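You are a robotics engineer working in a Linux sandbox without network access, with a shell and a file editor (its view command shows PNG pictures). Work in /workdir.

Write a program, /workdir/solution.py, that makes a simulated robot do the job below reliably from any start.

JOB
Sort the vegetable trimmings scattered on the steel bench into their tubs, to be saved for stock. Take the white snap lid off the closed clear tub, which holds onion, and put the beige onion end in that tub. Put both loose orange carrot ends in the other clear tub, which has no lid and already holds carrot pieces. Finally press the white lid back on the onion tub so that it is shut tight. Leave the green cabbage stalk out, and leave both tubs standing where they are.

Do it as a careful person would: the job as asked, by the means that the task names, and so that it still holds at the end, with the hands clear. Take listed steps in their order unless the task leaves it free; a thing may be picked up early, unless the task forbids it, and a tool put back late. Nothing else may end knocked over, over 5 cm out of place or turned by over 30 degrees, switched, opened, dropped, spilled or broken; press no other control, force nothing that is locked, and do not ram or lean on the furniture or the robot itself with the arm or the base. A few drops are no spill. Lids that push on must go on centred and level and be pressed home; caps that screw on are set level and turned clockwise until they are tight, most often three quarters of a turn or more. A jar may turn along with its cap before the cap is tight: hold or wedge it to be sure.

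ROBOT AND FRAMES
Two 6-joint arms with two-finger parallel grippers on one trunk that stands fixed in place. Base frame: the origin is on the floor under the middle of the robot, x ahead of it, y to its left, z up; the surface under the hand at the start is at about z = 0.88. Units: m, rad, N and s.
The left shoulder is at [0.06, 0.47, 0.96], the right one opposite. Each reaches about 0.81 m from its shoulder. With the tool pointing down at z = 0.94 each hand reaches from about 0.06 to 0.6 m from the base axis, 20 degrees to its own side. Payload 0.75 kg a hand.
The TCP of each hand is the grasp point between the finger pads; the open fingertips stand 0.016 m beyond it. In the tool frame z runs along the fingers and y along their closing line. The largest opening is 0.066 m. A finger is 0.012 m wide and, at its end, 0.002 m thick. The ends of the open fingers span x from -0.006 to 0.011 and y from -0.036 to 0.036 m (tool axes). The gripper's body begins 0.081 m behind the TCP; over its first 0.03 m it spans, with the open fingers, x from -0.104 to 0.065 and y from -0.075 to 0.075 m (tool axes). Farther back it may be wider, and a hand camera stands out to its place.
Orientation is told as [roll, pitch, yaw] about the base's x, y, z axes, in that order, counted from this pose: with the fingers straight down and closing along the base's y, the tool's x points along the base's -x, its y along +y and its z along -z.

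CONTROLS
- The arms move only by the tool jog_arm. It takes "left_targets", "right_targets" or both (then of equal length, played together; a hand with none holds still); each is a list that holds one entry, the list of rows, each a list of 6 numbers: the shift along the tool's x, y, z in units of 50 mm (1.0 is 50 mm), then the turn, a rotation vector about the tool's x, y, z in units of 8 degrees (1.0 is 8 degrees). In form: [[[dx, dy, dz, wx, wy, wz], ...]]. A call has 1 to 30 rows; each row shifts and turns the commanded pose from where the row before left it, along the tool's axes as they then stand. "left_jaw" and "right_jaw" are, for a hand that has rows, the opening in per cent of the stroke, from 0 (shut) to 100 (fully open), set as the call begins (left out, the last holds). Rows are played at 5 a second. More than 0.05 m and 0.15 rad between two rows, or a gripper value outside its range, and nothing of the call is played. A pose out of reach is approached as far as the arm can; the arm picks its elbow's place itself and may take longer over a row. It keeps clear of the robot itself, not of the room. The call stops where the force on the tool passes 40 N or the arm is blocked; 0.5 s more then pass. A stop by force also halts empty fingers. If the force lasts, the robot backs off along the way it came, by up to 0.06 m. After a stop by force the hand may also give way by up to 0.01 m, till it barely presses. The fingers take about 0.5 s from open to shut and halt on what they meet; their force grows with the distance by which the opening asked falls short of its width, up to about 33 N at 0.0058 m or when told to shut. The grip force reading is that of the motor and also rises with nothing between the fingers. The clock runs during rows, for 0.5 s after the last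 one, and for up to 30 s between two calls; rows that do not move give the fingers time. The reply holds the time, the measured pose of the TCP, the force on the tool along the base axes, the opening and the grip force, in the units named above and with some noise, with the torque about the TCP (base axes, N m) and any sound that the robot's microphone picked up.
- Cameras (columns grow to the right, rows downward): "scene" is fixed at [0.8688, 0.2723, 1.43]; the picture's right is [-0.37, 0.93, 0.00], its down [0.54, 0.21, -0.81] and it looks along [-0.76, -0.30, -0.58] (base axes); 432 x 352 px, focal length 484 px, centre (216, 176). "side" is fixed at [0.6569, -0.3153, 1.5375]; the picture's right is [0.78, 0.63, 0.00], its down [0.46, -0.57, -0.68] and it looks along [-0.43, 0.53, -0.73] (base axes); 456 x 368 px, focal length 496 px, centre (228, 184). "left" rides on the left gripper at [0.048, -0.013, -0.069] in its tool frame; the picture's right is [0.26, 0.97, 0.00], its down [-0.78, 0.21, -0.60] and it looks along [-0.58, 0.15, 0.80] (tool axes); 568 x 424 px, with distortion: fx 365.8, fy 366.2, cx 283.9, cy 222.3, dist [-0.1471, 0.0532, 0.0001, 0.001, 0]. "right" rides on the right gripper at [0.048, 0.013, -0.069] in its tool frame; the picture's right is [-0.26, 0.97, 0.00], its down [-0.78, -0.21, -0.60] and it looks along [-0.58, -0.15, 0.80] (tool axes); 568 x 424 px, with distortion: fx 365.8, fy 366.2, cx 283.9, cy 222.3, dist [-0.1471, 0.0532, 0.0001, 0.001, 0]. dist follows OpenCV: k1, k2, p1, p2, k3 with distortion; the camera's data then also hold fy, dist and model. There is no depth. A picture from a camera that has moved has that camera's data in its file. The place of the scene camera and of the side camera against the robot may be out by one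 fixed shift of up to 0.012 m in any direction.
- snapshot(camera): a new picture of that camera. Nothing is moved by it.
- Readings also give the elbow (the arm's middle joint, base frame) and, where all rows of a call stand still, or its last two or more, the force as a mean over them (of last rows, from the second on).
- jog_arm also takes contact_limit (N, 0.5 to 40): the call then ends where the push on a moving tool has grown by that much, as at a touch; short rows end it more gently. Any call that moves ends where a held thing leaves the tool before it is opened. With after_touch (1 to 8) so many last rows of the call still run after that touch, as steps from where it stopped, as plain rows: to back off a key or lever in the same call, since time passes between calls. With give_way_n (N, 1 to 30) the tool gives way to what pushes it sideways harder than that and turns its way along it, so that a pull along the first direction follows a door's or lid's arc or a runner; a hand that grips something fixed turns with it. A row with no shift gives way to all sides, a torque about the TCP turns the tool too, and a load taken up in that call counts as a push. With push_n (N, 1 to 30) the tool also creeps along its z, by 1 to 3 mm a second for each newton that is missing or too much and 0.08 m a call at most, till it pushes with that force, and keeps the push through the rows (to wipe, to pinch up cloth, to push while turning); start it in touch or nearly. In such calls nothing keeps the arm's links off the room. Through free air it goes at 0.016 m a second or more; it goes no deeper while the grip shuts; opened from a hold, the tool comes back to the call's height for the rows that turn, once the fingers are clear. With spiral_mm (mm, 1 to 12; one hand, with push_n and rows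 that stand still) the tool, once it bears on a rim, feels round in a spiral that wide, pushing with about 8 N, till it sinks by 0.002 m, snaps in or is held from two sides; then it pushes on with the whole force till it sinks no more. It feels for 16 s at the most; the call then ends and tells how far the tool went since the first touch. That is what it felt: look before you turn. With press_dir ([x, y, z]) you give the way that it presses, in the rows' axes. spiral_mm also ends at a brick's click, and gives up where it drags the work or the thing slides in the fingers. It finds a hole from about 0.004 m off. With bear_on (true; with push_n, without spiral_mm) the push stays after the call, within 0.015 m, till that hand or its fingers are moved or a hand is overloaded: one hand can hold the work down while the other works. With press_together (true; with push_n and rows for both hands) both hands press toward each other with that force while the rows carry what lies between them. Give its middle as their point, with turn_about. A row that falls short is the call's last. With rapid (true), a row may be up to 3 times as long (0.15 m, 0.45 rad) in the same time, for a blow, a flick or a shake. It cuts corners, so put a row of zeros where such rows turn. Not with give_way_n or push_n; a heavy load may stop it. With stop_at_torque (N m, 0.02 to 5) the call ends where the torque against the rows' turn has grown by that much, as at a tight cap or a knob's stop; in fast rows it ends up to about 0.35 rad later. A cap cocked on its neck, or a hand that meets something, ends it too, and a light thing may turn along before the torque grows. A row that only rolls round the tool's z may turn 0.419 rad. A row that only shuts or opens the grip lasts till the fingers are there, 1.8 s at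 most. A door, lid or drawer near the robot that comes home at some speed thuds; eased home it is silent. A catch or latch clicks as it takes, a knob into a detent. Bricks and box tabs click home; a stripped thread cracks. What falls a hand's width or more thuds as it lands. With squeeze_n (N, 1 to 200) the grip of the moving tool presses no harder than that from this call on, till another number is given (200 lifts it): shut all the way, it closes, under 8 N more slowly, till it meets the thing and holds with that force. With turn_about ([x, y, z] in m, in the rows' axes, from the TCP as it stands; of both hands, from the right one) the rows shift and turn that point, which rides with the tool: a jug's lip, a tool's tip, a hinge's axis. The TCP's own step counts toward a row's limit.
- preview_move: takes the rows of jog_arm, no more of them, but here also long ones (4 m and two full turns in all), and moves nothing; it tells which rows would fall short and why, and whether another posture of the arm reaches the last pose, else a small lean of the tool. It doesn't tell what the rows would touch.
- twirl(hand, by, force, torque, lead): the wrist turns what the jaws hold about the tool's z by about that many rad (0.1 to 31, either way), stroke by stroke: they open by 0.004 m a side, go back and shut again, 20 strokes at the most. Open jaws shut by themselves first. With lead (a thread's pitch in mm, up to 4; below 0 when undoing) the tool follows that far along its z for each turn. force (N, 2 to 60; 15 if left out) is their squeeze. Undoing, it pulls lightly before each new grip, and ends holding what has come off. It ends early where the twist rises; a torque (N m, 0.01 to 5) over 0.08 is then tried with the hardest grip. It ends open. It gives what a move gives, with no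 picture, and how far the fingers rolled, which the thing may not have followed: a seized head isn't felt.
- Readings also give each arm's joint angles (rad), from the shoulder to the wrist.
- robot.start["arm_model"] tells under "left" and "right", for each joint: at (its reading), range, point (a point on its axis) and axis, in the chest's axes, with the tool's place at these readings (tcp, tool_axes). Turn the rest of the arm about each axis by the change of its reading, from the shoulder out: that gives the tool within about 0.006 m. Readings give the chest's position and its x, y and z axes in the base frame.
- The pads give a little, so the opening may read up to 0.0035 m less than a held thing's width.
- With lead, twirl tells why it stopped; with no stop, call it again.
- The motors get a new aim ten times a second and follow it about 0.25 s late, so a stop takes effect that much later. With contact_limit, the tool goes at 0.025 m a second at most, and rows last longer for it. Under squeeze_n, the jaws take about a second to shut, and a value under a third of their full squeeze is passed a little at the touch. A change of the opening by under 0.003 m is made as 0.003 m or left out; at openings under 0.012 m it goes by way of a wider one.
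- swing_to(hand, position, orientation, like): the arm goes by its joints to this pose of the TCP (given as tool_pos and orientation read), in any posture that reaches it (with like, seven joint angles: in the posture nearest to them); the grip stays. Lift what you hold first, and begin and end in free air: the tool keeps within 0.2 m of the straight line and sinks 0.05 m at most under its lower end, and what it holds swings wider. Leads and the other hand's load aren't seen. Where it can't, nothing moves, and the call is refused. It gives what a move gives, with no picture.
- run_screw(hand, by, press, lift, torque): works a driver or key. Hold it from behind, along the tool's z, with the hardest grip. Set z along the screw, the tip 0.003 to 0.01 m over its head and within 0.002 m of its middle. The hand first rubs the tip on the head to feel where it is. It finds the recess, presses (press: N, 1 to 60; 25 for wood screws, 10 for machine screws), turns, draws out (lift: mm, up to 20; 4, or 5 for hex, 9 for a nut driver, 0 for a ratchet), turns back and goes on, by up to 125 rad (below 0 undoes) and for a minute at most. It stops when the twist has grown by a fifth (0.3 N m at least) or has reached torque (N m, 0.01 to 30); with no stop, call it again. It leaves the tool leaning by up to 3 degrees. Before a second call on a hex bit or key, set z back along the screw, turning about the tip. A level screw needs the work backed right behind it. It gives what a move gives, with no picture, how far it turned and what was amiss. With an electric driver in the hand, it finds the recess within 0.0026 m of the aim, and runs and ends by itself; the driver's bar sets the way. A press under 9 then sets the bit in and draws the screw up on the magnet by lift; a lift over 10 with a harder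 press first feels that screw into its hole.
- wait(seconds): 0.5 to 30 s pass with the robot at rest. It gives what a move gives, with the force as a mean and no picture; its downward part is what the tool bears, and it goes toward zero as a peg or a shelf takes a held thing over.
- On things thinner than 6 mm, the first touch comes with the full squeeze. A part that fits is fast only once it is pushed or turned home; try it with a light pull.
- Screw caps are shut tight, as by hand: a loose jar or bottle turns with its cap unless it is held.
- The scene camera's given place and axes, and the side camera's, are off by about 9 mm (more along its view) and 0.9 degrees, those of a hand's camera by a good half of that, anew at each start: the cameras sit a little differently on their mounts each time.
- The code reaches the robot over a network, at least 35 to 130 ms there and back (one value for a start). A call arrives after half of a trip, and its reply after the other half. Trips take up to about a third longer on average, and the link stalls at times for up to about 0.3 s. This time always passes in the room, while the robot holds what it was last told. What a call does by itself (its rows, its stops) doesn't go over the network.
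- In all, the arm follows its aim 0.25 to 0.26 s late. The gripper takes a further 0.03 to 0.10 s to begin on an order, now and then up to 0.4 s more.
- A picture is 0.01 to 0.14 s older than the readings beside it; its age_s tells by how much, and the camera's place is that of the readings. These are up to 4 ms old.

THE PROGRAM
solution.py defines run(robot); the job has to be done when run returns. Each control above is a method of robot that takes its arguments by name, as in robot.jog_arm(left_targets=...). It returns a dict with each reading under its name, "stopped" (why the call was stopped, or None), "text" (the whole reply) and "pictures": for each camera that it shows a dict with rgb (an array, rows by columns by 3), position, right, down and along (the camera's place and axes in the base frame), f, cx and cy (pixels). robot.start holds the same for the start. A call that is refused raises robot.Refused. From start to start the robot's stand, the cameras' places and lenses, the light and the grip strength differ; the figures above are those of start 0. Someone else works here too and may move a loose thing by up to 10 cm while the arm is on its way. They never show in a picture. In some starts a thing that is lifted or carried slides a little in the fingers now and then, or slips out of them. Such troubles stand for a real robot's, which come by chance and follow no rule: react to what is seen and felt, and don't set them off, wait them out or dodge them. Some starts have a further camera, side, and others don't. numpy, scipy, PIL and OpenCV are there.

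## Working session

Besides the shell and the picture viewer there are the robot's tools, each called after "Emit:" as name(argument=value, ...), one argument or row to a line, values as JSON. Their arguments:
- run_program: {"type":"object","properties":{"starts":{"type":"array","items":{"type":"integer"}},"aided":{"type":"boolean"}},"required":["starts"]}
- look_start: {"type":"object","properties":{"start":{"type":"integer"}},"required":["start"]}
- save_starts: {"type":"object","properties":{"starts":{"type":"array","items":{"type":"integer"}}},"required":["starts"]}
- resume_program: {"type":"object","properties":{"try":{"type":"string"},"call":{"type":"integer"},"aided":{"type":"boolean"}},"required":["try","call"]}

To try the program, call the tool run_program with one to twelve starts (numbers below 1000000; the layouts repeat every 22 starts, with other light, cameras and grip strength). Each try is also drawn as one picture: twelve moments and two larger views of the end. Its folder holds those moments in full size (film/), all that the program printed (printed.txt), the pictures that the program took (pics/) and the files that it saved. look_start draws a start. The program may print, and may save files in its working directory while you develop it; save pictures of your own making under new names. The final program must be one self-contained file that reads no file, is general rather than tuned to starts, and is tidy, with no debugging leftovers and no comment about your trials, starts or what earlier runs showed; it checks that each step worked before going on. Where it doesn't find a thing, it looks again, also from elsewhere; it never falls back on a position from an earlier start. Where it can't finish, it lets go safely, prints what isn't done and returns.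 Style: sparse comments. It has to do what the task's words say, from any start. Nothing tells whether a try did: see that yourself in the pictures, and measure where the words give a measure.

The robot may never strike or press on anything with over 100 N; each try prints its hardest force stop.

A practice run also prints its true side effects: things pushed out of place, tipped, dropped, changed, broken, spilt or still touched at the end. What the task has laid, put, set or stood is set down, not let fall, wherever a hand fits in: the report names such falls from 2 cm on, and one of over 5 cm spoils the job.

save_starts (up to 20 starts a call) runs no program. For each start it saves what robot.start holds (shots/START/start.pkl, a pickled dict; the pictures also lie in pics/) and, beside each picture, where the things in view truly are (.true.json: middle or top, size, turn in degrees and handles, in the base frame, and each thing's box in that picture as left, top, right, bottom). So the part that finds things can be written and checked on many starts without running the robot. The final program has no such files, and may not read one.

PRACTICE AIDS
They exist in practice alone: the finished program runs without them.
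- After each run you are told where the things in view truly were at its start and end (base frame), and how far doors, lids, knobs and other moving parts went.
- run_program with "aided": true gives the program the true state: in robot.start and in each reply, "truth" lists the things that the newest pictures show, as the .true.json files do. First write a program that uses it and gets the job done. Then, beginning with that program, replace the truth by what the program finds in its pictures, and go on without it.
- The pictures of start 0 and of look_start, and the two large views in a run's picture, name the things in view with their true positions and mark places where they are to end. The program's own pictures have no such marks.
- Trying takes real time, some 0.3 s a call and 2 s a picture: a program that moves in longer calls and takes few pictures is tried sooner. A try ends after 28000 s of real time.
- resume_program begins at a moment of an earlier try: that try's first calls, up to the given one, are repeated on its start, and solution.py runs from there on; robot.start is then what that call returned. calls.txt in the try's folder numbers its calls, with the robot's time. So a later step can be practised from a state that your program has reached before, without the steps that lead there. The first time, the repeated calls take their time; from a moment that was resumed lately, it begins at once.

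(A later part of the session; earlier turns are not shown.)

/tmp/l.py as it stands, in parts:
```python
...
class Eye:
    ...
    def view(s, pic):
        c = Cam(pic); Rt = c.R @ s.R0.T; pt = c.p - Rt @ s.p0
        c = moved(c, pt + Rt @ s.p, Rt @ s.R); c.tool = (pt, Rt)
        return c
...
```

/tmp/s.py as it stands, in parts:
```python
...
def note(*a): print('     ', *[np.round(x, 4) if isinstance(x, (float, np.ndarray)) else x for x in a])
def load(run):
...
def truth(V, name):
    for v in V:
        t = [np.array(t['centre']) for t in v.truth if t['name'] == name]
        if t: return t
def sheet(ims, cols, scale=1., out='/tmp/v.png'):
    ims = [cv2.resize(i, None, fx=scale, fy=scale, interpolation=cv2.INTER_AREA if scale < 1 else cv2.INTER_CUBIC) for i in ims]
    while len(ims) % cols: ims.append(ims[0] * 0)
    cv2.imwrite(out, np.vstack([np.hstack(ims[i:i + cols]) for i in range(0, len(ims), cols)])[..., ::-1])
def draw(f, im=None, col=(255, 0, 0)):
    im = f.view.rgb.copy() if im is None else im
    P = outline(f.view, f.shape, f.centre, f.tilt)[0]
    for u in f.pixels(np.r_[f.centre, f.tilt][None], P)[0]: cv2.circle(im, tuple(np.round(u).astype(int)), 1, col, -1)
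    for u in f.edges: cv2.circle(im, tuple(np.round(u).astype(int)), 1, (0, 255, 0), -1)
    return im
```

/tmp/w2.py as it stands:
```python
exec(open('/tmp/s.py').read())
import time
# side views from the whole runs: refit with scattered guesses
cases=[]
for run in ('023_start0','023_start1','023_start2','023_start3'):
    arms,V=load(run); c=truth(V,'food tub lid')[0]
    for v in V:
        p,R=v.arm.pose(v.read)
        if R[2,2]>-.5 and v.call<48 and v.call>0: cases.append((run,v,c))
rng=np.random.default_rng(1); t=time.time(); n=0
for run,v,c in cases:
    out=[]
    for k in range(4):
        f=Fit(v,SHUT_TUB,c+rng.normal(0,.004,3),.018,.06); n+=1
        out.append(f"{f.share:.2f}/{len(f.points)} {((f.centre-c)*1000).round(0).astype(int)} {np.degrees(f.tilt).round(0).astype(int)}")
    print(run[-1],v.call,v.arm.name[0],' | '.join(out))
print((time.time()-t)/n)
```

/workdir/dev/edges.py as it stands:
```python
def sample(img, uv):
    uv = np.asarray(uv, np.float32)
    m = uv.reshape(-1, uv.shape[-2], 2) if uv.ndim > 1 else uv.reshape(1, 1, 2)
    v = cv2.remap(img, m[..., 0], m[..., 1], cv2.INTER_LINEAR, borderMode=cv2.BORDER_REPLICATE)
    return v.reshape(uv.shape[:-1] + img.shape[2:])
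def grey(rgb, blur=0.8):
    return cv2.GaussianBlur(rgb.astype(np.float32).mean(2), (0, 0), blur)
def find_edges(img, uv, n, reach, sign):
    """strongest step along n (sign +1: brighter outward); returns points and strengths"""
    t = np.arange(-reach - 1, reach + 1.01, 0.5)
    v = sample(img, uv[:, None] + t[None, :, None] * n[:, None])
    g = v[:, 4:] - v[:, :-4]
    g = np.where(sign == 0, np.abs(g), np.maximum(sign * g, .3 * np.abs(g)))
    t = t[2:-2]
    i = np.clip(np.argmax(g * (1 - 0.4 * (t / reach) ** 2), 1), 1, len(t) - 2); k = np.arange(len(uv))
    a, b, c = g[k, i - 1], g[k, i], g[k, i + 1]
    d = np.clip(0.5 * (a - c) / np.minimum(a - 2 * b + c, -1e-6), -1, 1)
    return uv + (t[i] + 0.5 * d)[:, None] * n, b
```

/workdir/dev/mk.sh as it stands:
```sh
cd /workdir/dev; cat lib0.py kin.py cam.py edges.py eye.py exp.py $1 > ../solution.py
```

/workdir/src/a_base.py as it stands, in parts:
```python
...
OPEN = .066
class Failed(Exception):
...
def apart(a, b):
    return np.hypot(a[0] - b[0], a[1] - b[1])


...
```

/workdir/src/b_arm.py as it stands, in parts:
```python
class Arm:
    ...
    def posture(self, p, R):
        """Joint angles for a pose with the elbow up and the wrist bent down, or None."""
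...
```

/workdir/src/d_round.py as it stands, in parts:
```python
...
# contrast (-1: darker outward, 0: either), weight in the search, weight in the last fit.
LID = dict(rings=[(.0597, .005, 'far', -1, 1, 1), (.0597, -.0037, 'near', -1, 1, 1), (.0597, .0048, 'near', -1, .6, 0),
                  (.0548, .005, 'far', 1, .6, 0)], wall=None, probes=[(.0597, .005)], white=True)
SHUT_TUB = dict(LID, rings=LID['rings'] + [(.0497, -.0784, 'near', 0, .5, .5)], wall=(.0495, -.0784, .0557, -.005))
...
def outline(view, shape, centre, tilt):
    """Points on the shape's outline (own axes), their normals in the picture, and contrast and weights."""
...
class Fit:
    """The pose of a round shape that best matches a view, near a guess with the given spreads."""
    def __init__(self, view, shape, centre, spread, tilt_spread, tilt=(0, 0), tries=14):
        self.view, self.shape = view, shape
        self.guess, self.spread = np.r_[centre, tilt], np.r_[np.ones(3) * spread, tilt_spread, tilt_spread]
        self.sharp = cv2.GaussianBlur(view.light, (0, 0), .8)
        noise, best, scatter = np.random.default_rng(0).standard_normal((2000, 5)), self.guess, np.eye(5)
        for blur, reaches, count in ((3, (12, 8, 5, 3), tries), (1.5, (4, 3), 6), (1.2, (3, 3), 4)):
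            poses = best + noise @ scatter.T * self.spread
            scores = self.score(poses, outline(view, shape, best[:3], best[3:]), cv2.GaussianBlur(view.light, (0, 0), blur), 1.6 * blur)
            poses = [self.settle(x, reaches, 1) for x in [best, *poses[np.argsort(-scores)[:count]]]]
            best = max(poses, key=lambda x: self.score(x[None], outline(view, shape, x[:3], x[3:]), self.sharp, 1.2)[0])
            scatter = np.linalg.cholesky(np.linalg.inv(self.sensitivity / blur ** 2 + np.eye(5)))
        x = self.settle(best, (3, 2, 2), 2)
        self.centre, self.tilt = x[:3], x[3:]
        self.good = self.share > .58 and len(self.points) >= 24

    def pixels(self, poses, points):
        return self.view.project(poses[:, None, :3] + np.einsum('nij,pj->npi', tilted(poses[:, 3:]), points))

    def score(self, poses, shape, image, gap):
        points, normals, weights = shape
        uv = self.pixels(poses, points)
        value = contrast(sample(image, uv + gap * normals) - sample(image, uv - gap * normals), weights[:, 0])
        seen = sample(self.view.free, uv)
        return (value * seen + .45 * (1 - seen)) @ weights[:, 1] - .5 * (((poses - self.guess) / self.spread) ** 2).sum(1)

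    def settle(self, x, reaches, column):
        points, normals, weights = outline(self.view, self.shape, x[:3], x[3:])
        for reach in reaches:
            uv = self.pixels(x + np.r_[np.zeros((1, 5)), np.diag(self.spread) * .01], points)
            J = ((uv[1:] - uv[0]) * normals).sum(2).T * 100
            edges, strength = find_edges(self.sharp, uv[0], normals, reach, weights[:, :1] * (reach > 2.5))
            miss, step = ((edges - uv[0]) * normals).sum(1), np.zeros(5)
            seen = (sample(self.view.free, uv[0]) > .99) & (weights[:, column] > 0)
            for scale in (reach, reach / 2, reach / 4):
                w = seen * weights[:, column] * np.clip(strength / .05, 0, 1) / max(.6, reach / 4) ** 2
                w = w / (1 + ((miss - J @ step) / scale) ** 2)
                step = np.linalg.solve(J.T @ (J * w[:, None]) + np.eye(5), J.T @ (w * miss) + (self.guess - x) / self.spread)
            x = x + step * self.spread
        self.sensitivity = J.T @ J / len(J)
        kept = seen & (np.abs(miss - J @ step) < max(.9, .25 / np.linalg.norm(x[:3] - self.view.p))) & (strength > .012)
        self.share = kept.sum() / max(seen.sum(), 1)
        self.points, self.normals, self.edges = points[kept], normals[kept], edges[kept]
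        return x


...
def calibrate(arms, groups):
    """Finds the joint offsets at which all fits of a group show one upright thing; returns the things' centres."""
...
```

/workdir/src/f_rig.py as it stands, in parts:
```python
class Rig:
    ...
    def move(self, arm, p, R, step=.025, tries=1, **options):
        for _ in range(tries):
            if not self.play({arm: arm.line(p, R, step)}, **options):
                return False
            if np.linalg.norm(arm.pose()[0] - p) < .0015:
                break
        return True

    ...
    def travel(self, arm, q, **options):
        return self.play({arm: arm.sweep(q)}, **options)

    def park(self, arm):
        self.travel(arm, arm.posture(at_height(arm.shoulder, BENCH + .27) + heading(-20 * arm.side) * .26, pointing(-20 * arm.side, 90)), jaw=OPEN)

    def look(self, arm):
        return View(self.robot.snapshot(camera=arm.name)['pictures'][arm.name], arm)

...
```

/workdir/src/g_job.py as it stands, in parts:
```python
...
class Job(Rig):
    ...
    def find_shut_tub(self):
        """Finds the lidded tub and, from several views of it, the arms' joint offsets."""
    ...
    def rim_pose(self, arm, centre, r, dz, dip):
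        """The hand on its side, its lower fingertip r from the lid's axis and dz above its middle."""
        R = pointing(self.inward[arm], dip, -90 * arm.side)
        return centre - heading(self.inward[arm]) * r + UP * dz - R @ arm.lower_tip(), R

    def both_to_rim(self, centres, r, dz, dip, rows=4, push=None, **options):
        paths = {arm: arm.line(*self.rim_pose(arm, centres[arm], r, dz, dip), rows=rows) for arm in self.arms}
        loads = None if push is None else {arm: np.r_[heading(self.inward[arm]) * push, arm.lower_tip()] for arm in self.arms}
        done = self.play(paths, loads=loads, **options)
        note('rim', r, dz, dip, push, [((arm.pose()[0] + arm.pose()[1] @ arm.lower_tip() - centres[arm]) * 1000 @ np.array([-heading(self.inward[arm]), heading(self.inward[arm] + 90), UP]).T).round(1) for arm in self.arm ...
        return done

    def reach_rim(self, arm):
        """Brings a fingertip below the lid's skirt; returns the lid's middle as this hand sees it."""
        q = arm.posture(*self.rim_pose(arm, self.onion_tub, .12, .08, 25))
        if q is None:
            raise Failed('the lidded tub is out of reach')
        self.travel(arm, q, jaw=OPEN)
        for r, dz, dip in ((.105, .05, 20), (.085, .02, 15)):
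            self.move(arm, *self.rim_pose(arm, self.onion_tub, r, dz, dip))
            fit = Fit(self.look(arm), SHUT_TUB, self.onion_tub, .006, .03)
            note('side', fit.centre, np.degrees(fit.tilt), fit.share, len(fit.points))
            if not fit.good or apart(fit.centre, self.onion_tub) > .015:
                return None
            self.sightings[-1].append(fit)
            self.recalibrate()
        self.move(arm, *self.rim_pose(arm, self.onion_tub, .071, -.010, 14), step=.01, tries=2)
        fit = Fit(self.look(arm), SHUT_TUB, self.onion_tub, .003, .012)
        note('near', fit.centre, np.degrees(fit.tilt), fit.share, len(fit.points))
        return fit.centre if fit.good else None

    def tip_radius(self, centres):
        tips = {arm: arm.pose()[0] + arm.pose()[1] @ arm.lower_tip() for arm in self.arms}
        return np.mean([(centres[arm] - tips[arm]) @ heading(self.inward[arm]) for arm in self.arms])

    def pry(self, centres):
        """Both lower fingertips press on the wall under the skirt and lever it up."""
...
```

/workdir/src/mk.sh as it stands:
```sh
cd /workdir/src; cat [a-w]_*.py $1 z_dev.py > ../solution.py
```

```bash
cd /workdir; cat > /tmp/w3.py <<'E'
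exec(open('/tmp/s.py').read())
ims=[]
for run,call,gs in (('023_start0',40,([12,17,29],[17,8,15])),('023_start3',41,([-5,-6,0],)),('023_start3',43,([-5,-3,0],))):
    arms,V=load(run); c=truth(V,'food tub lid')[0]; v=[v for v in V if v.call==call][0]
    for g in gs:
        f=Fit(v,SHUT_TUB,c+np.array(g)/1000,.004,.06); print(f.share,(f.centre-c)*1000,np.degrees(f.tilt)); ims.append(draw(f))
sheet(ims,2,1)
E
python3 /tmp/w3.py
```

```text
0.8571428571428571 [12.4378 17.3408 28.7853] [-2.5274  2.3307]
0.85 [16.8198  8.0126 15.2117] [-4.4376  4.7721]
0.7448979591836735 [-5.051  -5.9087  0.3207] [2.5772 3.0327]
0.7613636363636364 [-5.1906 -2.8293  0.4844] [-0.7556  2.1912]
```

View /tmp/v.png

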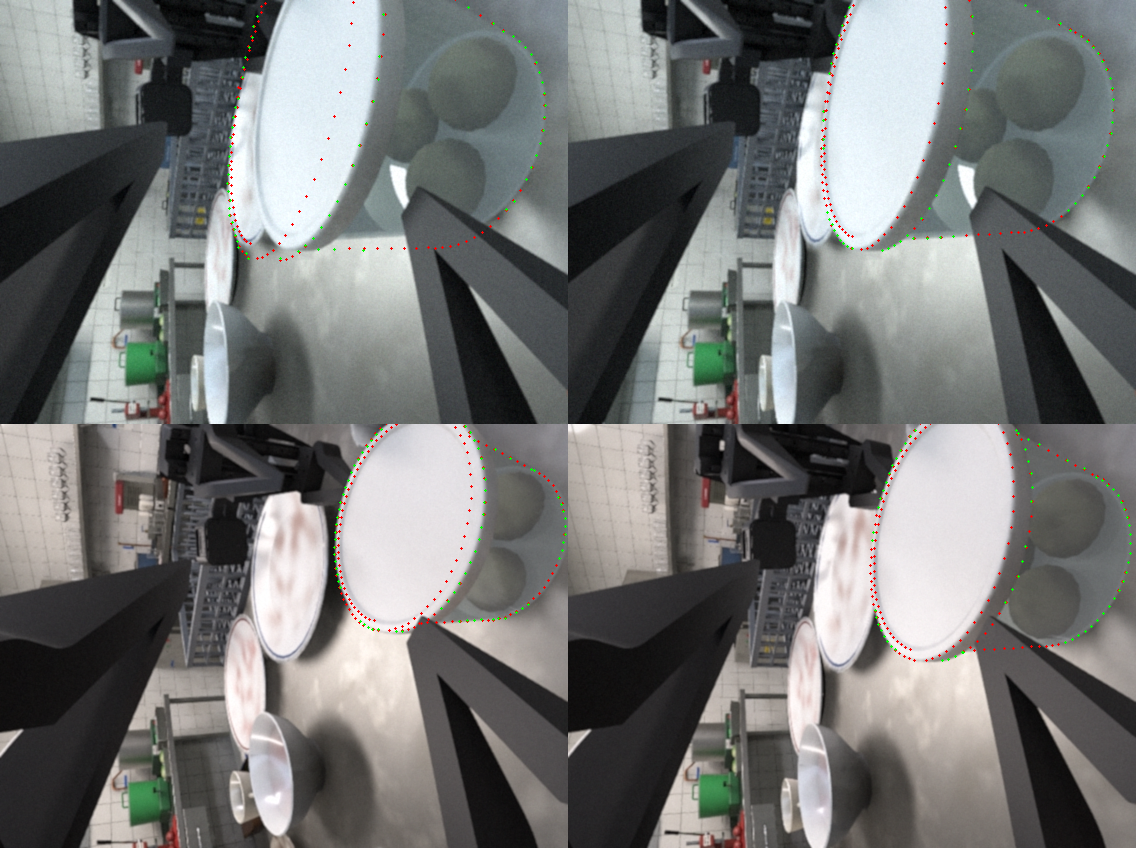

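```bash
cd /workdir/src; python3 - <<'E'
s=open('d_round.py').read()
s=s.replace("""LID = dict(rings=[(.0597, .005, 'far', -1, 1, 1), (.0597, -.0037, 'near', -1, 1, 1), (.0597, .0048, 'near', -1, .6, 0),
                  (.0548, .005, 'far', 1, .6, 0)], wall=None""","""SKIRT = (.0597, -.0037, 'near', -1, 1, 1)
LID = dict(rings=[SKIRT, (.0597, .005, 'far', -1, 1, 1), (.0597, .0048, 'near', -1, .6, 0), (.0548, .005, 'far', 1, .6, 0)],
           wall=None""")
s=s.replace("""        for blur, reaches, count in ((3, (12, 8, 5, 3), tries), (1.5, (4, 3), 6), (1.2, (3, 3), 4)):
""","""        shaded = dict(shape, rings=[ring for ring in shape['rings'] if ring is not SKIRT])
        for blur, reaches, count in ((3, (12, 8, 5, 3), tries), (1.5, (4, 3), 6), (1.2, (3, 3), 4)):
""")
s=s.replace("""            poses = [self.settle(x, reaches, 1) for x in [best, *poses[np.argsort(-scores)[:count]]]]
""","""            poses = [self.settle(shape, x, reaches, 1) for x in [best, *poses[np.argsort(-scores)[:count]]]]
            if shape['white']:
                poses += [self.settle(shape, self.settle(shaded, x, (24, 12, 6, 3), 1), (3, 2), 1) for x in poses[:count // 2]]
""")
s=s.replace("x = self.settle(best, (3, 2, 2), 2)","x = self.settle(shape, best, (3, 2, 2), 2)")
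s=s.replace("""def settle(self, x, reaches, column):
        points, normals, weights = outline(self.view, self.shape, x[:3], x[3:])""","""def settle(self, shape, x, reaches, column):
        points, normals, weights = outline(self.view, shape, x[:3], x[3:])""")
open('d_round.py','w').write(s)
E
python3 /tmp/w2.py | grep -v ' r '
```

```text
0 35 l 0.90/83 [ 8  2 18] [-4  5] | 0.89/82 [ 8  2 18] [-4  4] | 0.89/82 [ 8  2 18] [-4  4] | 0.89/82 [ 8  2 18] [-4  4]
0 37 l 0.84/72 [13  5 16] [-4  5] | 0.83/71 [13  5 16] [-4  5] | 0.83/71 [13  5 16] [-4  5] | 0.83/71 [13  5 16] [-4  5]
0 40 l 0.86/66 [12 17 29] [-3  2] | 0.85/68 [17  8 15] [-4  5] | 0.85/68 [17  8 15] [-4  5] | 0.85/68 [17  8 15] [-4  5]
1 34 l 0.91/89 [5 1 9] [-2  1] | 0.91/89 [5 1 9] [-2  1] | 0.91/89 [5 1 9] [-2  1] | 0.91/89 [5 1 9] [-2  1]
1 36 l 0.87/79 [7 2 8] [-2  1] | 0.87/79 [7 2 8] [-2  1] | 0.87/79 [7 2 8] [-2  1] | 0.87/79 [7 2 8] [-2  1]
1 39 l 0.91/80 [8 4 7] [-2  1] | 0.91/80 [8 4 7] [-2  1] | 0.91/80 [8 4 7] [-2  1] | 0.91/80 [8 4 7] [-2  1]
2 34 l 0.92/78 [8 5 4] [ 0 -1] | 0.92/78 [8 5 4] [ 0 -1] | 0.92/78 [8 5 4] [ 0 -1] | 0.92/78 [8 5 4] [ 0 -1]
3 41 l 0.73/72 [-5 -6  0] [3 3] | 0.74/73 [-5 -6  0] [3 3] | 0.71/70 [-5 -6  0] [3 3] | 0.74/73 [-5 -6  0] [3 3]
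3 43 l 0.76/67 [-5 -3  0] [-1  2] | 0.76/67 [-5 -3  0] [-1  2] | 0.75/66 [-5 -3  0] [-1  2] | 0.75/66 [-5 -3  0] [-1  2]
3 46 l 0.84/71 [-4 -3  0] [-1  3] | 0.86/73 [-4 -3  0] [-1  3] | 0.84/71 [-4 -3  0] [-1  3] | 0.84/71 [-4 -3  0] [-1  3]
0.5219791206446561
```

```bash
cd /workdir; cat > /tmp/w4.py <<'E'
exec(open('/tmp/s.py').read())
arms,V=load('023_start3'); c=truth(V,'food tub lid')[0]; v=[v for v in V if v.call==41][0]
ims=[]
for g,t,ts in (([-5,-6,0],(3,3),.06),([-5,-3,0],(-1,2.2),.005)):
    f=Fit(v,SHUT_TUB,c+np.array(g)/1000,.003,ts,tilt=np.radians(t)); x=np.r_[f.centre,f.tilt]
    print(f.share,(f.centre-c)*1000,np.degrees(f.tilt))
    f.spread=np.ones(5)*10
    for ring in SHUT_TUB['rings']:
        sh=outline(v,dict(SHUT_TUB,rings=[ring],wall=None),x[:3],x[3:]); print('  ',ring,len(sh[0]),f.score(x[None],sh,f.sharp,1.2))
    sh=outline(v,dict(SHUT_TUB,rings=[]),x[:3],x[3:]); print('  wall',len(sh[0]),f.score(x[None],sh,f.sharp,1.2))
    ims.append(draw(f)[0:240,320:568])
sheet(ims,2,2.3)
E
python3 /tmp/w4.py
```

```text
0.7551020408163265 [-5.0591 -5.8458  0.3537] [2.5638 3.1017]
   (0.0597, -0.0037, 'near', -1, 1, 1) 27 [23.1173]
   (0.0597, 0.005, 'far', -1, 1, 1) 43 [33.3098]
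   (0.0597, 0.0048, 'near', -1, 0.6, 0) 27 [3.4082]
   (0.0548, 0.005, 'far', 1, 0.6, 0) 42 [15.0101]
   (0.0497, -0.0784, 'near', 0, 0.5, 0.5) 29 [8.163]
  wall 18 [5.7471]
0.9021739130434783 [-6.5884 -2.1493 -0.139 ] [-0.5889  2.3159]
   (0.0597, -0.0037, 'near', -1, 1, 1) 27 [10.0939]
   (0.0597, 0.005, 'far', -1, 1, 1) 43 [32.7256]
   (0.0597, 0.0048, 'near', -1, 0.6, 0) 27 [13.1216]
   (0.0548, 0.005, 'far', 1, 0.6, 0) 43 [20.032]
   (0.0497, -0.0784, 'near', 0, 0.5, 0.5) 28 [10.5567]
  wall 18 [5.9665]
```

View /tmp/v.png

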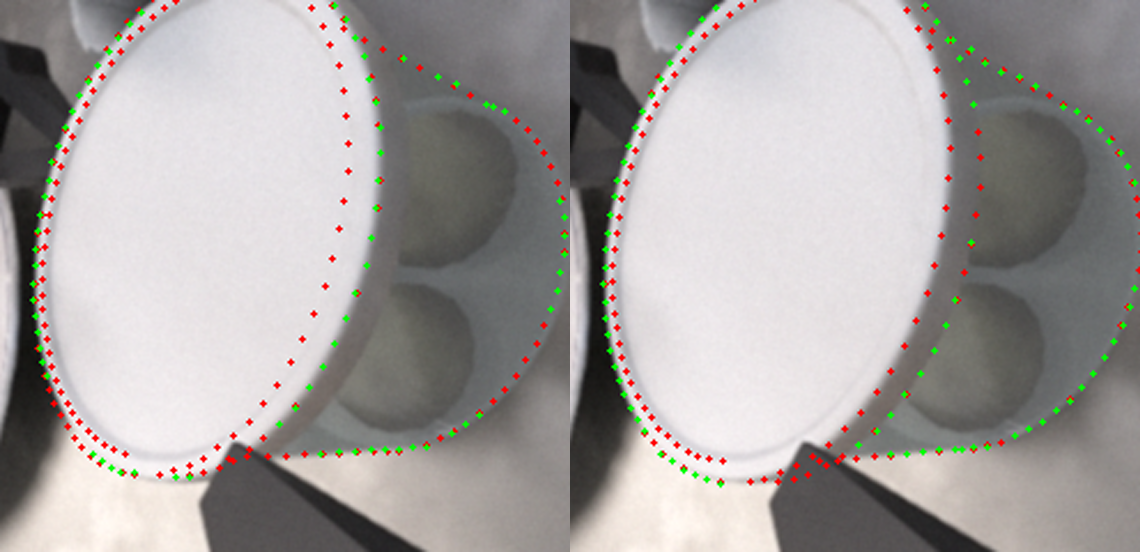

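```bash
cd /workdir/src; python3 - <<'E'
s=open('d_round.py').read()
a=s.index("        noise, best, scatter = "); b=s.index("    def pixels(")
s=s[:a]+"""        poses = [self.hunt(shape, tries)]
        if SKIRT in shape['rings']:
            in_shade = dict(shape, rings=[ring for ring in shape['rings'] if ring is not SKIRT])
            poses.append(self.hunt(in_shade, tries))
        x = self.settle(shape, max(poses, key=self.merit), (3, 2, 2), 2)
        self.centre, self.tilt = x[:3], x[3:]
        self.good = self.share > .58 and len(self.points) >= 24

    def hunt(self, shape, tries):
        noise, best, scatter = np.random.default_rng(0).standard_normal((2000, 5)), self.guess, np.eye(5)
        for blur, reaches, count in ((3, (12, 8, 5, 3), tries), (1.5, (4, 3), 6), (1.2, (3, 3), 4)):
            poses, image = best + noise @ scatter.T * self.spread, cv2.GaussianBlur(self.view.light, (0, 0), blur)
            scores = self.score(poses, outline(self.view, shape, best[:3], best[3:]), image, 1.6 * blur)
            poses = [self.settle(shape, x, reaches, 1) for x in [best, *poses[np.argsort(-scores)[:count]]]]
            best = max(poses, key=lambda x: self.sharp_score(shape, x))
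            scatter = np.linalg.cholesky(np.linalg.inv(self.sensitivity / blur ** 2 + np.eye(5)))
        return best

    def merit(self, x):
        return self.sharp_score(self.shape, self.settle(self.shape, x, (3, 2, 2), 2)) + 60 * self.share

    def sharp_score(self, shape, x):
        return self.score(x[None], outline(self.view, shape, x[:3], x[3:]), self.sharp, 1.2)[0]

"""+s[b:]
open('d_round.py','w').write(s)
E
python3 /tmp/w2.py | cut -c1-150 | awk '/ l /||NR%3==0'
```

```text
0 32 r 0.93/75 [ 7 -3  2] [1 1] | 0.93/75 [ 7 -3  2] [1 1] | 0.93/75 [ 7 -3  2] [1 1] | 0.93/75 [ 7 -3  2] [1 1]
0 35 l 0.89/81 [ 8  2 18] [-4  4] | 0.89/81 [ 8  2 18] [-4  4] | 0.89/81 [ 8  2 18] [-4  4] | 0.89/81 [ 8  2 18] [-4  4]
0 37 l 0.81/70 [13  5 16] [-4  5] | 0.83/71 [13  5 16] [-4  5] | 0.83/71 [13  5 16] [-4  5] | 0.84/72 [13  5 16] [-4  5]
0 40 l 0.85/68 [17  8 15] [-4  5] | 0.85/68 [17  8 15] [-4  5] | 0.85/68 [17  8 15] [-4  5] | 0.85/68 [17  8 15] [-4  5]
1 31 r 0.93/74 [12 -4 12] [2 0] | 0.94/76 [12 -4 12] [2 0] | 0.93/75 [12 -4 12] [2 0] | 0.93/75 [12 -4 12] [2 0]
1 34 l 0.91/89 [5 1 9] [-2  1] | 0.91/89 [5 1 9] [-2  1] | 0.91/89 [5 1 9] [-2  1] | 0.91/89 [5 1 9] [-2  1]
1 36 l 0.87/79 [7 2 8] [-2  1] | 0.87/79 [7 2 8] [-2  1] | 0.87/79 [7 2 8] [-2  1] | 0.87/79 [7 2 8] [-2  1]
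1 39 l 0.91/80 [8 4 7] [-2  1] | 0.91/80 [8 4 7] [-2  1] | 0.92/81 [8 4 7] [-2  1] | 0.92/81 [8 4 7] [-2  1]
2 31 r 0.96/76 [ 5 -2  1] [ 1 -1] | 0.96/76 [ 5 -2  1] [ 1 -1] | 0.96/76 [ 5 -2  1] [ 1 -1] | 0.96/76 [ 5 -2  1] [ 1 -1]
2 34 l 0.92/78 [8 5 4] [ 0 -1] | 0.92/78 [8 5 4] [ 0 -1] | 0.92/78 [8 5 4] [ 0 -1] | 0.92/78 [8 5 4] [ 0 -1]
3 35 r 0.99/72 [-3  0 -3] [ 0 -2] | 0.99/72 [-3  0 -3] [ 0 -2] | 0.99/72 [-3  0 -3] [ 0 -2] | 0.99/72 [-3  0 -3] [ 0 -2]
3 41 l 0.74/73 [-5 -6  0] [3 3] | 0.89/82 [-7 -2  0] [-1  2] | 0.88/81 [-7 -2  0] [-1  2] | 0.88/81 [-7 -2  0] [-1  2]
3 43 l 0.77/68 [-5 -3  0] [-1  2] | 0.77/68 [-5 -3  0] [-1  2] | 0.76/67 [-5 -3  0] [-1  2] | 0.76/67 [-5 -3  0] [-1  2]
3 46 l 0.85/71 [-4 -3  0] [-1  3] | 0.84/71 [-4 -3  0] [-1  3] | 0.84/71 [-4 -3  0] [-1  3] | 0.84/71 [-4 -3  0] [-1  3]
```

```bash
cd /workdir/src; python3 - <<'E'
s=open('g_job.py').read()
a=s.index("    def reach_rim("); b=s.index("    def tip_radius(")
s=s[:a]+'''    def reach_rim(self, arm):
        """Brings a fingertip to just outside the skirt; returns the lid's middle as this hand sees it."""
        centre, fits = self.onion_tub, []
        q = arm.posture(*self.rim_pose(arm, centre, .11, .085, 35))
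        if q is None:
            raise Failed('the lidded tub is out of reach')
        self.travel(arm, q, jaw=OPEN)
        for spread, r, dz, dip in ((.018, .105, .05, 22), (.007, .085, .02, 15), (.004, .071, -.010, 14)):
            fit = Fit(self.look(arm), SHUT_TUB, centre, spread, 3.5 * spread)
            note('side', (fit.centre - centre) * 1000, np.degrees(fit.tilt).round(1), round(fit.share, 2), len(fit.points))
            if not fit.good or apart(fit.centre, centre) > 2.5 * spread:
                return None
            fits.append(fit)
            centre = calibrate(self.arms, self.sightings + [fits])[-1]
            self.move(arm, *self.rim_pose(arm, centre, r, dz, dip), step=.015, tries=1 + (dz < 0))
        self.sightings.append(fits)
        return centre

    def near_fit(self, arm, centre):
        fit = Fit(self.look(arm), SHUT_TUB, centre, .003, .012)
        note('near', (fit.centre - centre) * 1000, np.degrees(fit.tilt).round(1), round(fit.share, 2), len(fit.points))
        return fit.centre if fit.good and apart(fit.centre, centre) < .008 else None

'''+s[b:]
open('g_job.py','w').write(s)
E
cat > x3.py <<'E'
def tru(tag=''):
    r = REC.snapshot(camera='scene'); T = r['truth']
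    lid = [t for t in T if t['name'] == 'food tub lid']; tub = sorted([t for t in T if t['name'] == 'food tub'], key=lambda t: t['centre'][1])
    s = ' '.join(f"{n}{np.round(np.array(t[0]['centre']) * 1000).astype(int)}/{t[0]['tilt']}" for n, t in (('tub', tub), ('lid', lid)) if t)
    note('TRUE', tag, s); return s
def run(robot):
    J = Job(robot); L, R = J.arms
    J.park(R); J.find_shut_tub(); J.park(R)
    centres = {arm: J.reach_rim(arm) for arm in (R, L)}
    centres = {arm: J.near_fit(arm, centres[arm]) for arm in J.arms}
    pickle.dump(dict(c=[centres[a] for a in J.arms], arms=[{k: getattr(a, k) for k in ('offset', 'lag', 'command', 'load', 'read')} for a in J.arms], call=len(REC.log) - 1), open('state.pkl', 'wb'))
    for r, dz in ((.062, -.010), (.056, -.010), (.056, .001), (.056, .001)):
        J.both_to_rim(centres, r, dz, 14, touching=r < .06)
    J.sounds = ''; last = tru()
    for k in range(20):
        push, dip = 8 + 1.5 * k, 14 + max(0, k - 3) * 1.2
        ok = J.both_to_rim(centres, J.tip_radius(centres), .001, dip, 2, push)
        before, last = last, tru()
        if not ok or 'pop' in J.sounds: break
    print('pop' in J.sounds, push, round(dip, 1), 'before', before, 'after', last)
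    for share, dz in ((.5, -.005), (0, -.007)):
        J.both_to_rim(centres, J.tip_radius(centres), dz, 14, 4, push * share)
    J.both_to_rim(centres, .066, -.008, 14)
    print('end', tru())
E
sh mk.sh x3.py
```

```text
(no output)
```

Emit:
run_program(
  starts=[1,2,4,5,6,7,8,9],
  aided=true,
)

```text
start 1: the program ran to its end; ended at 81 s after 71 calls; force stops 1, the hardest at 40 N; side effects: none; picture: runs/026_start1/film.png
truly, at the start (base frame, m): food tub middle [0.4, -0.02, 0.921], turned 90.0 degrees; onion end middle [0.299, 0.059, 0.89], turned 90.0 degrees; carrot end middle [0.302, 0.153, 0.889], turned 91.0 degrees; food tub middle [0.4, 0.24, 0.921], turned 90.0 degrees; carrot end middle [0.405, 0.11, 0.888], turned 91.0 degrees; food tub lid middle [0.4, -0.02, 0.961], turned 90.0 degrees; old carrot piece middle [0.387, 0.238, 0.892], turned 101.0 degrees; peeled onion half middle [0.374, -0.02, 0.895], turned 90.0 degrees; old carrot piece middle [0.419, 0.246, 0.893], turned 101.0 degrees; peeled onion half middle [0.413, -0.043, 0.895], turned 90.0 degrees; cabbage stalk middle [0.321, 0.36, 0.89], turned 90.0 degrees; ramekin middle [0.36, -0.16, 0.9], turned 90.0 degrees; table spoon middle [0.573, 0.25, 0.885], turned -179.0 degrees; fork middle [0.577, 0.205, 0.885], turned 178.0 degrees; fork middle [0.587, 0.295, 0.885], turned -177.0 degrees; table spoon middle [0.571, 0.34, 0.885], turned -177.0 degrees
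truly, at the end (base frame, m): food tub middle [0.403, -0.02, 0.921], turned 89.0 degrees; onion end middle [0.299, 0.059, 0.89], turned 90.0 degrees; carrot end middle [0.302, 0.153, 0.889], turned 91.0 degrees; food tub middle [0.4, 0.24, 0.921], turned 90.0 degrees; carrot end middle [0.405, 0.11, 0.888], turned 91.0 degrees; food tub lid middle [0.403, -0.02, 0.961], turned 89.0 degrees; peeled onion half middle [0.415, -0.042, 0.895], turned 90.0 degrees; peeled onion half middle [0.418, -0.002, 0.895], turned 87.0 degrees; peeled onion half middle [0.377, -0.027, 0.895], turned 93.0 degrees; ramekin middle [0.36, -0.16, 0.9], turned 90.0 degrees; old carrot piece middle [0.387, 0.238, 0.892], turned 101.0 degrees; old carrot piece middle [0.419, 0.246, 0.893], turned 101.0 degrees; fork middle [0.577, 0.205, 0.885], turned 178.0 degrees; dinner plate middle [0.6, -0.26, 0.892], turned 90.0 degrees; table spoon middle [0.573, 0.25, 0.885], turned -179.0 degrees; water glass middle [0.675, 0.122, 0.938], turned 90.0 degrees
False 27.5 26.0 before tub[401 -17 931]/9 lid[403 -23 970]/9 after tub[404 -20 929]/9 lid[405 -27 968]/9
end tub[403 -20 921]/0 lid[403 -20 961]/0

start 2: the program ran to its end; ended at 77 s after 57 calls; force stops 0; side effects: none; picture: runs/026_start2/film.png
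truly, at the start (base frame, m): food tub middle [0.4, 0.03, 0.921], turned 90.0 degrees; onion end middle [0.299, 0.109, 0.89], turned 90.0 degrees; carrot end middle [0.302, 0.203, 0.889], turned 91.0 degrees; food tub middle [0.4, 0.29, 0.921], turned 90.0 degrees; carrot end middle [0.405, 0.16, 0.888], turned 91.0 degrees; old carrot piece middle [0.387, 0.288, 0.892], turned 101.0 degrees; old carrot piece middle [0.419, 0.296, 0.893], turned 101.0 degrees; cabbage stalk middle [0.321, 0.41, 0.89], turned 90.0 degrees; food tub lid middle [0.4, 0.03, 0.961], turned 90.0 degrees; table spoon middle [0.573, 0.3, 0.885], turned -179.0 degrees; peeled onion half middle [0.413, 0.052, 0.895], turned 90.0 degrees; peeled onion half middle [0.374, 0.03, 0.895], turned 90.0 degrees; fork middle [0.577, 0.255, 0.885], turned 178.0 degrees; table spoon middle [0.571, 0.39, 0.885], turned -177.0 degrees; fork middle [0.587, 0.345, 0.885], turned -177.0 degrees; peeled onion half middle [0.413, 0.007, 0.895], turned 90.0 degrees
truly, at the end (base frame, m): food tub middle [0.401, 0.03, 0.921], turned 90.0 degrees; onion end middle [0.299, 0.109, 0.89], turned 90.0 degrees; carrot end middle [0.302, 0.203, 0.889], turned 91.0 degrees; food tub middle [0.4, 0.29, 0.921], turned 90.0 degrees; carrot end middle [0.405, 0.16, 0.888], turned 91.0 degrees; food tub lid middle [0.401, 0.03, 0.962], turned 90.0 degrees; peeled onion half middle [0.411, 0.006, 0.895], turned 92.0 degrees; peeled onion half middle [0.415, 0.046, 0.895], turned 89.0 degrees; peeled onion half middle [0.375, 0.025, 0.895], turned 91.0 degrees; ramekin middle [0.36, -0.11, 0.9], turned 90.0 degrees; old carrot piece middle [0.387, 0.288, 0.892], turned 101.0 degrees; old carrot piece middle [0.419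, 0.296, 0.893], turned 101.0 degrees; fork middle [0.577, 0.255, 0.885], turned 178.0 degrees; dinner plate middle [0.6, -0.21, 0.892], turned 90.0 degrees; table spoon middle [0.573, 0.3, 0.885], turned -179.0 degrees; water glass middle [0.675, 0.172, 0.938], turned 90.0 degrees
True 17.0 17.6 before tub[400  31 924]/2 lid[400  30 964]/2 after tub[398  31 927]/4 lid[398  28 968]/4
end tub[401  30 921]/0 lid[401  30 962]/0

start 4: the program ran to its end; ended at 87 s after 68 calls; force stops 0; side effects: none; picture: runs/026_start4/film.png
truly, at the start (base frame, m): food tub middle [0.4, -0.02, 0.921], turned 90.0 degrees; onion end middle [0.299, 0.059, 0.89], turned 90.0 degrees; carrot end middle [0.302, 0.153, 0.889], turned 91.0 degrees; food tub middle [0.4, 0.24, 0.921], turned 90.0 degrees; carrot end middle [0.405, 0.11, 0.888], turned 91.0 degrees; food tub lid middle [0.4, -0.02, 0.961], turned 90.0 degrees; peeled onion half middle [0.374, -0.02, 0.895], turned 90.0 degrees; ramekin middle [0.36, -0.16, 0.9], turned 90.0 degrees; peeled onion half middle [0.413, -0.043, 0.895], turned 90.0 degrees; peeled onion half middle [0.413, 0.002, 0.895], turned 90.0 degrees; old carrot piece middle [0.387, 0.238, 0.892], turned 101.0 degrees; old carrot piece middle [0.419, 0.246, 0.893], turned 101.0 degrees; cabbage stalk middle [0.321, 0.36, 0.89], turned 90.0 degrees; table spoon middle [0.573, 0.25, 0.885], turned -179.0 degrees; fork middle [0.577, 0.205, 0.885], turned 178.0 degrees
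truly, at the end (base frame, m): food tub middle [0.402, -0.018, 0.921], turned 86.0 degrees; onion end middle [0.299, 0.059, 0.89], turned 90.0 degrees; carrot end middle [0.302, 0.153, 0.889], turned 91.0 degrees; food tub middle [0.4, 0.24, 0.921], turned 90.0 degrees; carrot end middle [0.405, 0.11, 0.888], turned 91.0 degrees; food tub lid middle [0.402, -0.018, 0.962], turned 86.0 degrees; peeled onion half middle [0.411, -0.043, 0.895], turned 94.0 degrees; peeled onion half middle [0.418, -0.002, 0.895], turned 64.0 degrees; peeled onion half middle [0.376, -0.021, 0.895], turned 77.0 degrees; ramekin middle [0.36, -0.16, 0.9], turned 90.0 degrees; old carrot piece middle [0.387, 0.238, 0.892], turned 101.0 degrees; old carrot piece middle [0.419, 0.246, 0.893], turned 101.0 degrees; fork middle [0.577, 0.205, 0.885], turned 178.0 degrees; dinner plate middle [0.6, -0.26, 0.892], turned 90.0 degrees; table spoon middle [0.573, 0.25, 0.885], turned -179.0 degrees; water glass middle [0.675, 0.122, 0.938], turned 90.0 degrees
True 26.0 24.8 before tub[399 -20 929]/9 lid[400 -26 969]/9 after tub[401 -20 931]/11 lid[403 -27 972]/11
end tub[402 -18 921]/0 lid[402 -18 962]/0

start 5: the program ran to its end; ended at 75 s after 57 calls; force stops 0; side effects: none; picture: runs/026_start5/film.png
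truly, at the start (base frame, m): food tub middle [0.4, 0.03, 0.921], turned 90.0 degrees; onion end middle [0.299, 0.109, 0.89], turned 90.0 degrees; carrot end middle [0.302, 0.203, 0.889], turned 91.0 degrees; food tub middle [0.4, 0.29, 0.921], turned 90.0 degrees; carrot end middle [0.405, 0.16, 0.888], turned 91.0 degrees; food tub lid middle [0.4, 0.03, 0.961], turned 90.0 degrees; old carrot piece middle [0.387, 0.288, 0.892], turned 101.0 degrees; old carrot piece middle [0.419, 0.296, 0.893], turned 101.0 degrees; peeled onion half middle [0.374, 0.03, 0.895], turned 90.0 degrees; peeled onion half middle [0.413, 0.052, 0.895], turned 90.0 degrees; peeled onion half middle [0.413, 0.007, 0.895], turned 90.0 degrees; cabbage stalk middle [0.321, 0.41, 0.89], turned 90.0 degrees; table spoon middle [0.573, 0.3, 0.885], turned -179.0 degrees; fork middle [0.577, 0.255, 0.885], turned 178.0 degrees; ramekin middle [0.36, -0.11, 0.9], turned 90.0 degrees; fork middle [0.587, 0.345, 0.885], turned -177.0 degrees
truly, at the end (base frame, m): food tub middle [0.4, 0.029, 0.921], turned 90.0 degrees; onion end middle [0.299, 0.109, 0.89], turned 90.0 degrees; carrot end middle [0.302, 0.203, 0.889], turned 91.0 degrees; food tub middle [0.4, 0.29, 0.921], turned 90.0 degrees; carrot end middle [0.405, 0.16, 0.888], turned 91.0 degrees; food tub lid middle [0.399, 0.024, 0.965], turned 90.0 degrees; peeled onion half middle [0.41, 0.005, 0.895], turned 95.0 degrees; peeled onion half middle [0.414, 0.046, 0.895], turned 90.0 degrees; peeled onion half middle [0.374, 0.024, 0.895], turned 94.0 degrees; ramekin middle [0.36, -0.11, 0.9], turned 90.0 degrees; old carrot piece middle [0.387, 0.288, 0.892], turned 101.0 degrees; old carrot piece middle [0.419, 0.296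, 0.893], turned 101.0 degrees; fork middle [0.577, 0.255, 0.885], turned 178.0 degrees; dinner plate middle [0.6, -0.21, 0.892], turned 90.0 degrees; table spoon middle [0.573, 0.3, 0.885], turned -179.0 degrees; water glass middle [0.675, 0.172, 0.938], turned 90.0 degrees
True 17.0 17.6 before tub[399  31 926]/4 lid[398  28 966]/4 after tub[398  33 929]/7 lid[398  22 973]/12
end tub[400  29 921]/0 lid[399  24 965]/5

start 6: the program ran to its end; ended at 79 s after 59 calls; force stops 0; side effects: none; picture: runs/026_start6/film.png
truly, at the start (base frame, m): food tub middle [0.45, -0.02, 0.921], turned 90.0 degrees; onion end middle [0.349, 0.059, 0.89], turned 90.0 degrees; carrot end middle [0.351, 0.153, 0.889], turned 91.0 degrees; food tub middle [0.45, 0.24, 0.921], turned 90.0 degrees; carrot end middle [0.455, 0.111, 0.888], turned 91.0 degrees; food tub lid middle [0.45, -0.02, 0.961], turned 90.0 degrees; old carrot piece middle [0.437, 0.238, 0.892], turned 101.0 degrees; ramekin middle [0.41, -0.16, 0.9], turned 90.0 degrees; peeled onion half middle [0.424, -0.02, 0.895], turned 90.0 degrees; old carrot piece middle [0.469, 0.246, 0.893], turned 101.0 degrees; cabbage stalk middle [0.37, 0.36, 0.89], turned 90.0 degrees; peeled onion half middle [0.463, 0.003, 0.895], turned 90.0 degrees; table spoon middle [0.622, 0.25, 0.885], turned -179.0 degrees; fork middle [0.626, 0.205, 0.885], turned 178.0 degrees; table spoon middle [0.621, 0.34, 0.885], turned -177.0 degrees; fork middle [0.637, 0.295, 0.885], turned -177.0 degrees
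truly, at the end (base frame, m): food tub middle [0.445, -0.021, 0.921], turned 91.0 degrees; onion end middle [0.349, 0.059, 0.89], turned 90.0 degrees; carrot end middle [0.351, 0.153, 0.889], turned 91.0 degrees; food tub middle [0.45, 0.24, 0.921], turned 90.0 degrees; carrot end middle [0.455, 0.111, 0.888], turned 91.0 degrees; food tub lid middle [0.444, -0.022, 0.962], turned 90.0 degrees; peeled onion half middle [0.449, 0.004, 0.895], turned 80.0 degrees; peeled onion half middle [0.45, -0.047, 0.895], turned 102.0 degrees; peeled onion half middle [0.418, -0.022, 0.895], turned 111.0 degrees; ramekin middle [0.41, -0.16, 0.9], turned 90.0 degrees; old carrot piece middle [0.437, 0.238, 0.892], turned 101.0 degrees; old carrot piece middle [0.469, 0.246, 0.893], turned 101.0 degrees; fork middle [0.626, 0.205, 0.885], turned 178.0 degrees; dinner plate middle [0.65, -0.26, 0.892], turned 90.0 degrees; table spoon middle [0.622, 0.25, 0.885], turned -179.0 degrees; water glass middle [0.725, 0.122, 0.938], turned 90.0 degrees
True 18.5 18.8 before tub[450 -18 925]/1 lid[450 -18 965]/1 after tub[438 -20 963]/19 lid[ 418  -17 1004]/20
end tub[445 -21 921]/0 lid[444 -22 962]/0

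start 7: the program ran to its end; ended at 82 s after 64 calls; force stops 0; side effects: none; picture: runs/026_start7/film.png
truly, at the start (base frame, m): food tub middle [0.4, -0.02, 0.921], turned 90.0 degrees; onion end middle [0.299, 0.059, 0.89], turned 90.0 degrees; carrot end middle [0.302, 0.153, 0.889], turned 91.0 degrees; food tub middle [0.4, 0.24, 0.921], turned 90.0 degrees; carrot end middle [0.405, 0.11, 0.888], turned 91.0 degrees; food tub lid middle [0.4, -0.02, 0.961], turned 90.0 degrees; peeled onion half middle [0.374, -0.02, 0.895], turned 90.0 degrees; ramekin middle [0.36, -0.16, 0.9], turned 90.0 degrees; peeled onion half middle [0.413, 0.002, 0.895], turned 90.0 degrees; old carrot piece middle [0.387, 0.238, 0.892], turned 101.0 degrees; old carrot piece middle [0.419, 0.246, 0.893], turned 101.0 degrees; cabbage stalk middle [0.321, 0.36, 0.89], turned 90.0 degrees; fork middle [0.577, 0.205, 0.885], turned 178.0 degrees; table spoon middle [0.573, 0.25, 0.885], turned -179.0 degrees; fork middle [0.587, 0.295, 0.885], turned -177.0 degrees; table spoon middle [0.571, 0.34, 0.885], turned -177.0 degrees
truly, at the end (base frame, m): food tub middle [0.4, -0.019, 0.921], turned 91.0 degrees; onion end middle [0.299, 0.059, 0.89], turned 90.0 degrees; carrot end middle [0.302, 0.153, 0.889], turned 91.0 degrees; food tub middle [0.4, 0.24, 0.921], turned 90.0 degrees; carrot end middle [0.405, 0.11, 0.888], turned 91.0 degrees; food tub lid middle [0.4, -0.019, 0.962], turned 90.0 degrees; peeled onion half middle [0.41, -0.043, 0.895], turned 104.0 degrees; peeled onion half middle [0.41, -0.002, 0.895], turned 75.0 degrees; peeled onion half middle [0.374, -0.023, 0.895], turned 100.0 degrees; ramekin middle [0.36, -0.16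, 0.9], turned 90.0 degrees; old carrot piece middle [0.387, 0.238, 0.892], turned 101.0 degrees; old carrot piece middle [0.419, 0.246, 0.893], turned 101.0 degrees; fork middle [0.577, 0.205, 0.885], turned 178.0 degrees; dinner plate middle [0.6, -0.26, 0.892], turned 90.0 degrees; table spoon middle [0.573, 0.25, 0.885], turned -179.0 degrees; water glass middle [0.675, 0.122, 0.938], turned 90.0 degrees
True 23.0 22.4 before tub[398 -19 925]/5 lid[398 -23 965]/5 after tub[399 -17 931]/15 lid[401 -28 972]/14
end tub[400 -19 921]/0 lid[400 -19 962]/0

start 8: the program ran to its end; ended at 81 s after 68 calls; force stops 0; side effects: none; picture: runs/026_start8/film.png
truly, at the start (base frame, m): food tub middle [0.4, 0.03, 0.921], turned 90.0 degrees; onion end middle [0.299, 0.109, 0.89], turned 90.0 degrees; carrot end middle [0.302, 0.203, 0.889], turned 91.0 degrees; food tub middle [0.4, 0.29, 0.921], turned 90.0 degrees; carrot end middle [0.405, 0.16, 0.888], turned 91.0 degrees; food tub lid middle [0.4, 0.03, 0.961], turned 90.0 degrees; old carrot piece middle [0.387, 0.288, 0.892], turned 101.0 degrees; old carrot piece middle [0.419, 0.296, 0.893], turned 101.0 degrees; peeled onion half middle [0.374, 0.03, 0.895], turned 90.0 degrees; peeled onion half middle [0.413, 0.052, 0.895], turned 90.0 degrees; peeled onion half middle [0.413, 0.007, 0.895], turned 90.0 degrees; cabbage stalk middle [0.321, 0.41, 0.89], turned 90.0 degrees; fork middle [0.577, 0.255, 0.885], turned 178.0 degrees; table spoon middle [0.573, 0.3, 0.885], turned -179.0 degrees; ramekin middle [0.36, -0.11, 0.9], turned 90.0 degrees; fork middle [0.587, 0.345, 0.885], turned -177.0 degrees
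truly, at the end (base frame, m): food tub middle [0.404, 0.03, 0.921], turned 89.0 degrees; onion end middle [0.299, 0.109, 0.89], turned 90.0 degrees; carrot end middle [0.302, 0.203, 0.889], turned 91.0 degrees; food tub middle [0.4, 0.29, 0.921], turned 90.0 degrees; carrot end middle [0.405, 0.16, 0.888], turned 91.0 degrees; food tub lid middle [0.404, 0.03, 0.962], turned 92.0 degrees; peeled onion half middle [0.413, 0.006, 0.895], turned 97.0 degrees; peeled onion half middle [0.415, 0.05, 0.895], turned 73.0 degrees; peeled onion half middle [0.378, 0.032, 0.895], turned 87.0 degrees; ramekin middle [0.36, -0.11, 0.9], turned 90.0 degrees; old carrot piece middle [0.387, 0.288, 0.892], turned 101.0 degrees; old carrot piece middle [0.419, 0.296, 0.893], turned 101.0 degrees; fork middle [0.577, 0.255, 0.885], turned 178.0 degrees; dinner plate middle [0.6, -0.21, 0.892], turned 90.0 degrees; table spoon middle [0.573, 0.3, 0.885], turned -179.0 degrees; water glass middle [0.675, 0.172, 0.938], turned 90.0 degrees
True 26.0 24.8 before tub[400  30 928]/10 lid[401  23 968]/10 after tub[402  30 930]/11 lid[403  23 971]/11
end tub[404  30 921]/0 lid[404  30 962]/0

start 9: the program ran to its end; ended at 76 s after 57 calls; force stops 0; side effects: none; picture: runs/026_start9/film.png
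truly, at the start (base frame, m): food tub middle [0.45, -0.02, 0.921], turned 90.0 degrees; onion end middle [0.349, 0.059, 0.89], turned 90.0 degrees; carrot end middle [0.352, 0.153, 0.889], turned 91.0 degrees; food tub middle [0.45, 0.24, 0.921], turned 90.0 degrees; carrot end middle [0.455, 0.11, 0.888], turned 91.0 degrees; food tub lid middle [0.45, -0.02, 0.961], turned 90.0 degrees; old carrot piece middle [0.437, 0.238, 0.892], turned 101.0 degrees; ramekin middle [0.41, -0.16, 0.9], turned 90.0 degrees; peeled onion half middle [0.424, -0.02, 0.895], turned 90.0 degrees; old carrot piece middle [0.469, 0.246, 0.893], turned 101.0 degrees; peeled onion half middle [0.463, -0.043, 0.895], turned 90.0 degrees; cabbage stalk middle [0.371, 0.36, 0.89], turned 90.0 degrees; peeled onion half middle [0.463, 0.002, 0.895], turned 90.0 degrees; table spoon middle [0.623, 0.25, 0.885], turned -179.0 degrees; fork middle [0.627, 0.205, 0.885], turned 178.0 degrees; table spoon middle [0.621, 0.34, 0.885], turned -177.0 degrees
truly, at the end (base frame, m): food tub middle [0.445, -0.022, 0.921], turned 86.0 degrees; onion end middle [0.349, 0.059, 0.89], turned 90.0 degrees; carrot end middle [0.352, 0.153, 0.889], turned 91.0 degrees; food tub middle [0.45, 0.24, 0.921], turned 90.0 degrees; carrot end middle [0.455, 0.11, 0.888], turned 91.0 degrees; food tub lid middle [0.445, -0.022, 0.962], turned 85.0 degrees; peeled onion half middle [0.454, 0.0, 0.895], turned 81.0 degrees; peeled onion half middle [0.458, -0.043, 0.895], turned 101.0 degrees; peeled onion half middle [0.419, -0.027, 0.895], turned 92.0 degrees; ramekin middle [0.41, -0.16, 0.9], turned 90.0 degrees; old carrot piece middle [0.437, 0.238, 0.892], turned 101.0 degrees; old carrot piece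 middle [0.469, 0.246, 0.893], turned 101.0 degrees; fork middle [0.627, 0.205, 0.885], turned 178.0 degrees; dinner plate middle [0.65, -0.26, 0.892], turned 90.0 degrees; table spoon middle [0.623, 0.25, 0.885], turned -179.0 degrees; water glass middle [0.725, 0.122, 0.938], turned 90.0 degrees
True 17.0 17.6 before tub[448 -21 923]/0 lid[448 -21 963]/0 after tub[448 -22 943]/5 lid[447 -18 986]/6
end tub[445 -22 921]/0 lid[445 -22 962]/0
```

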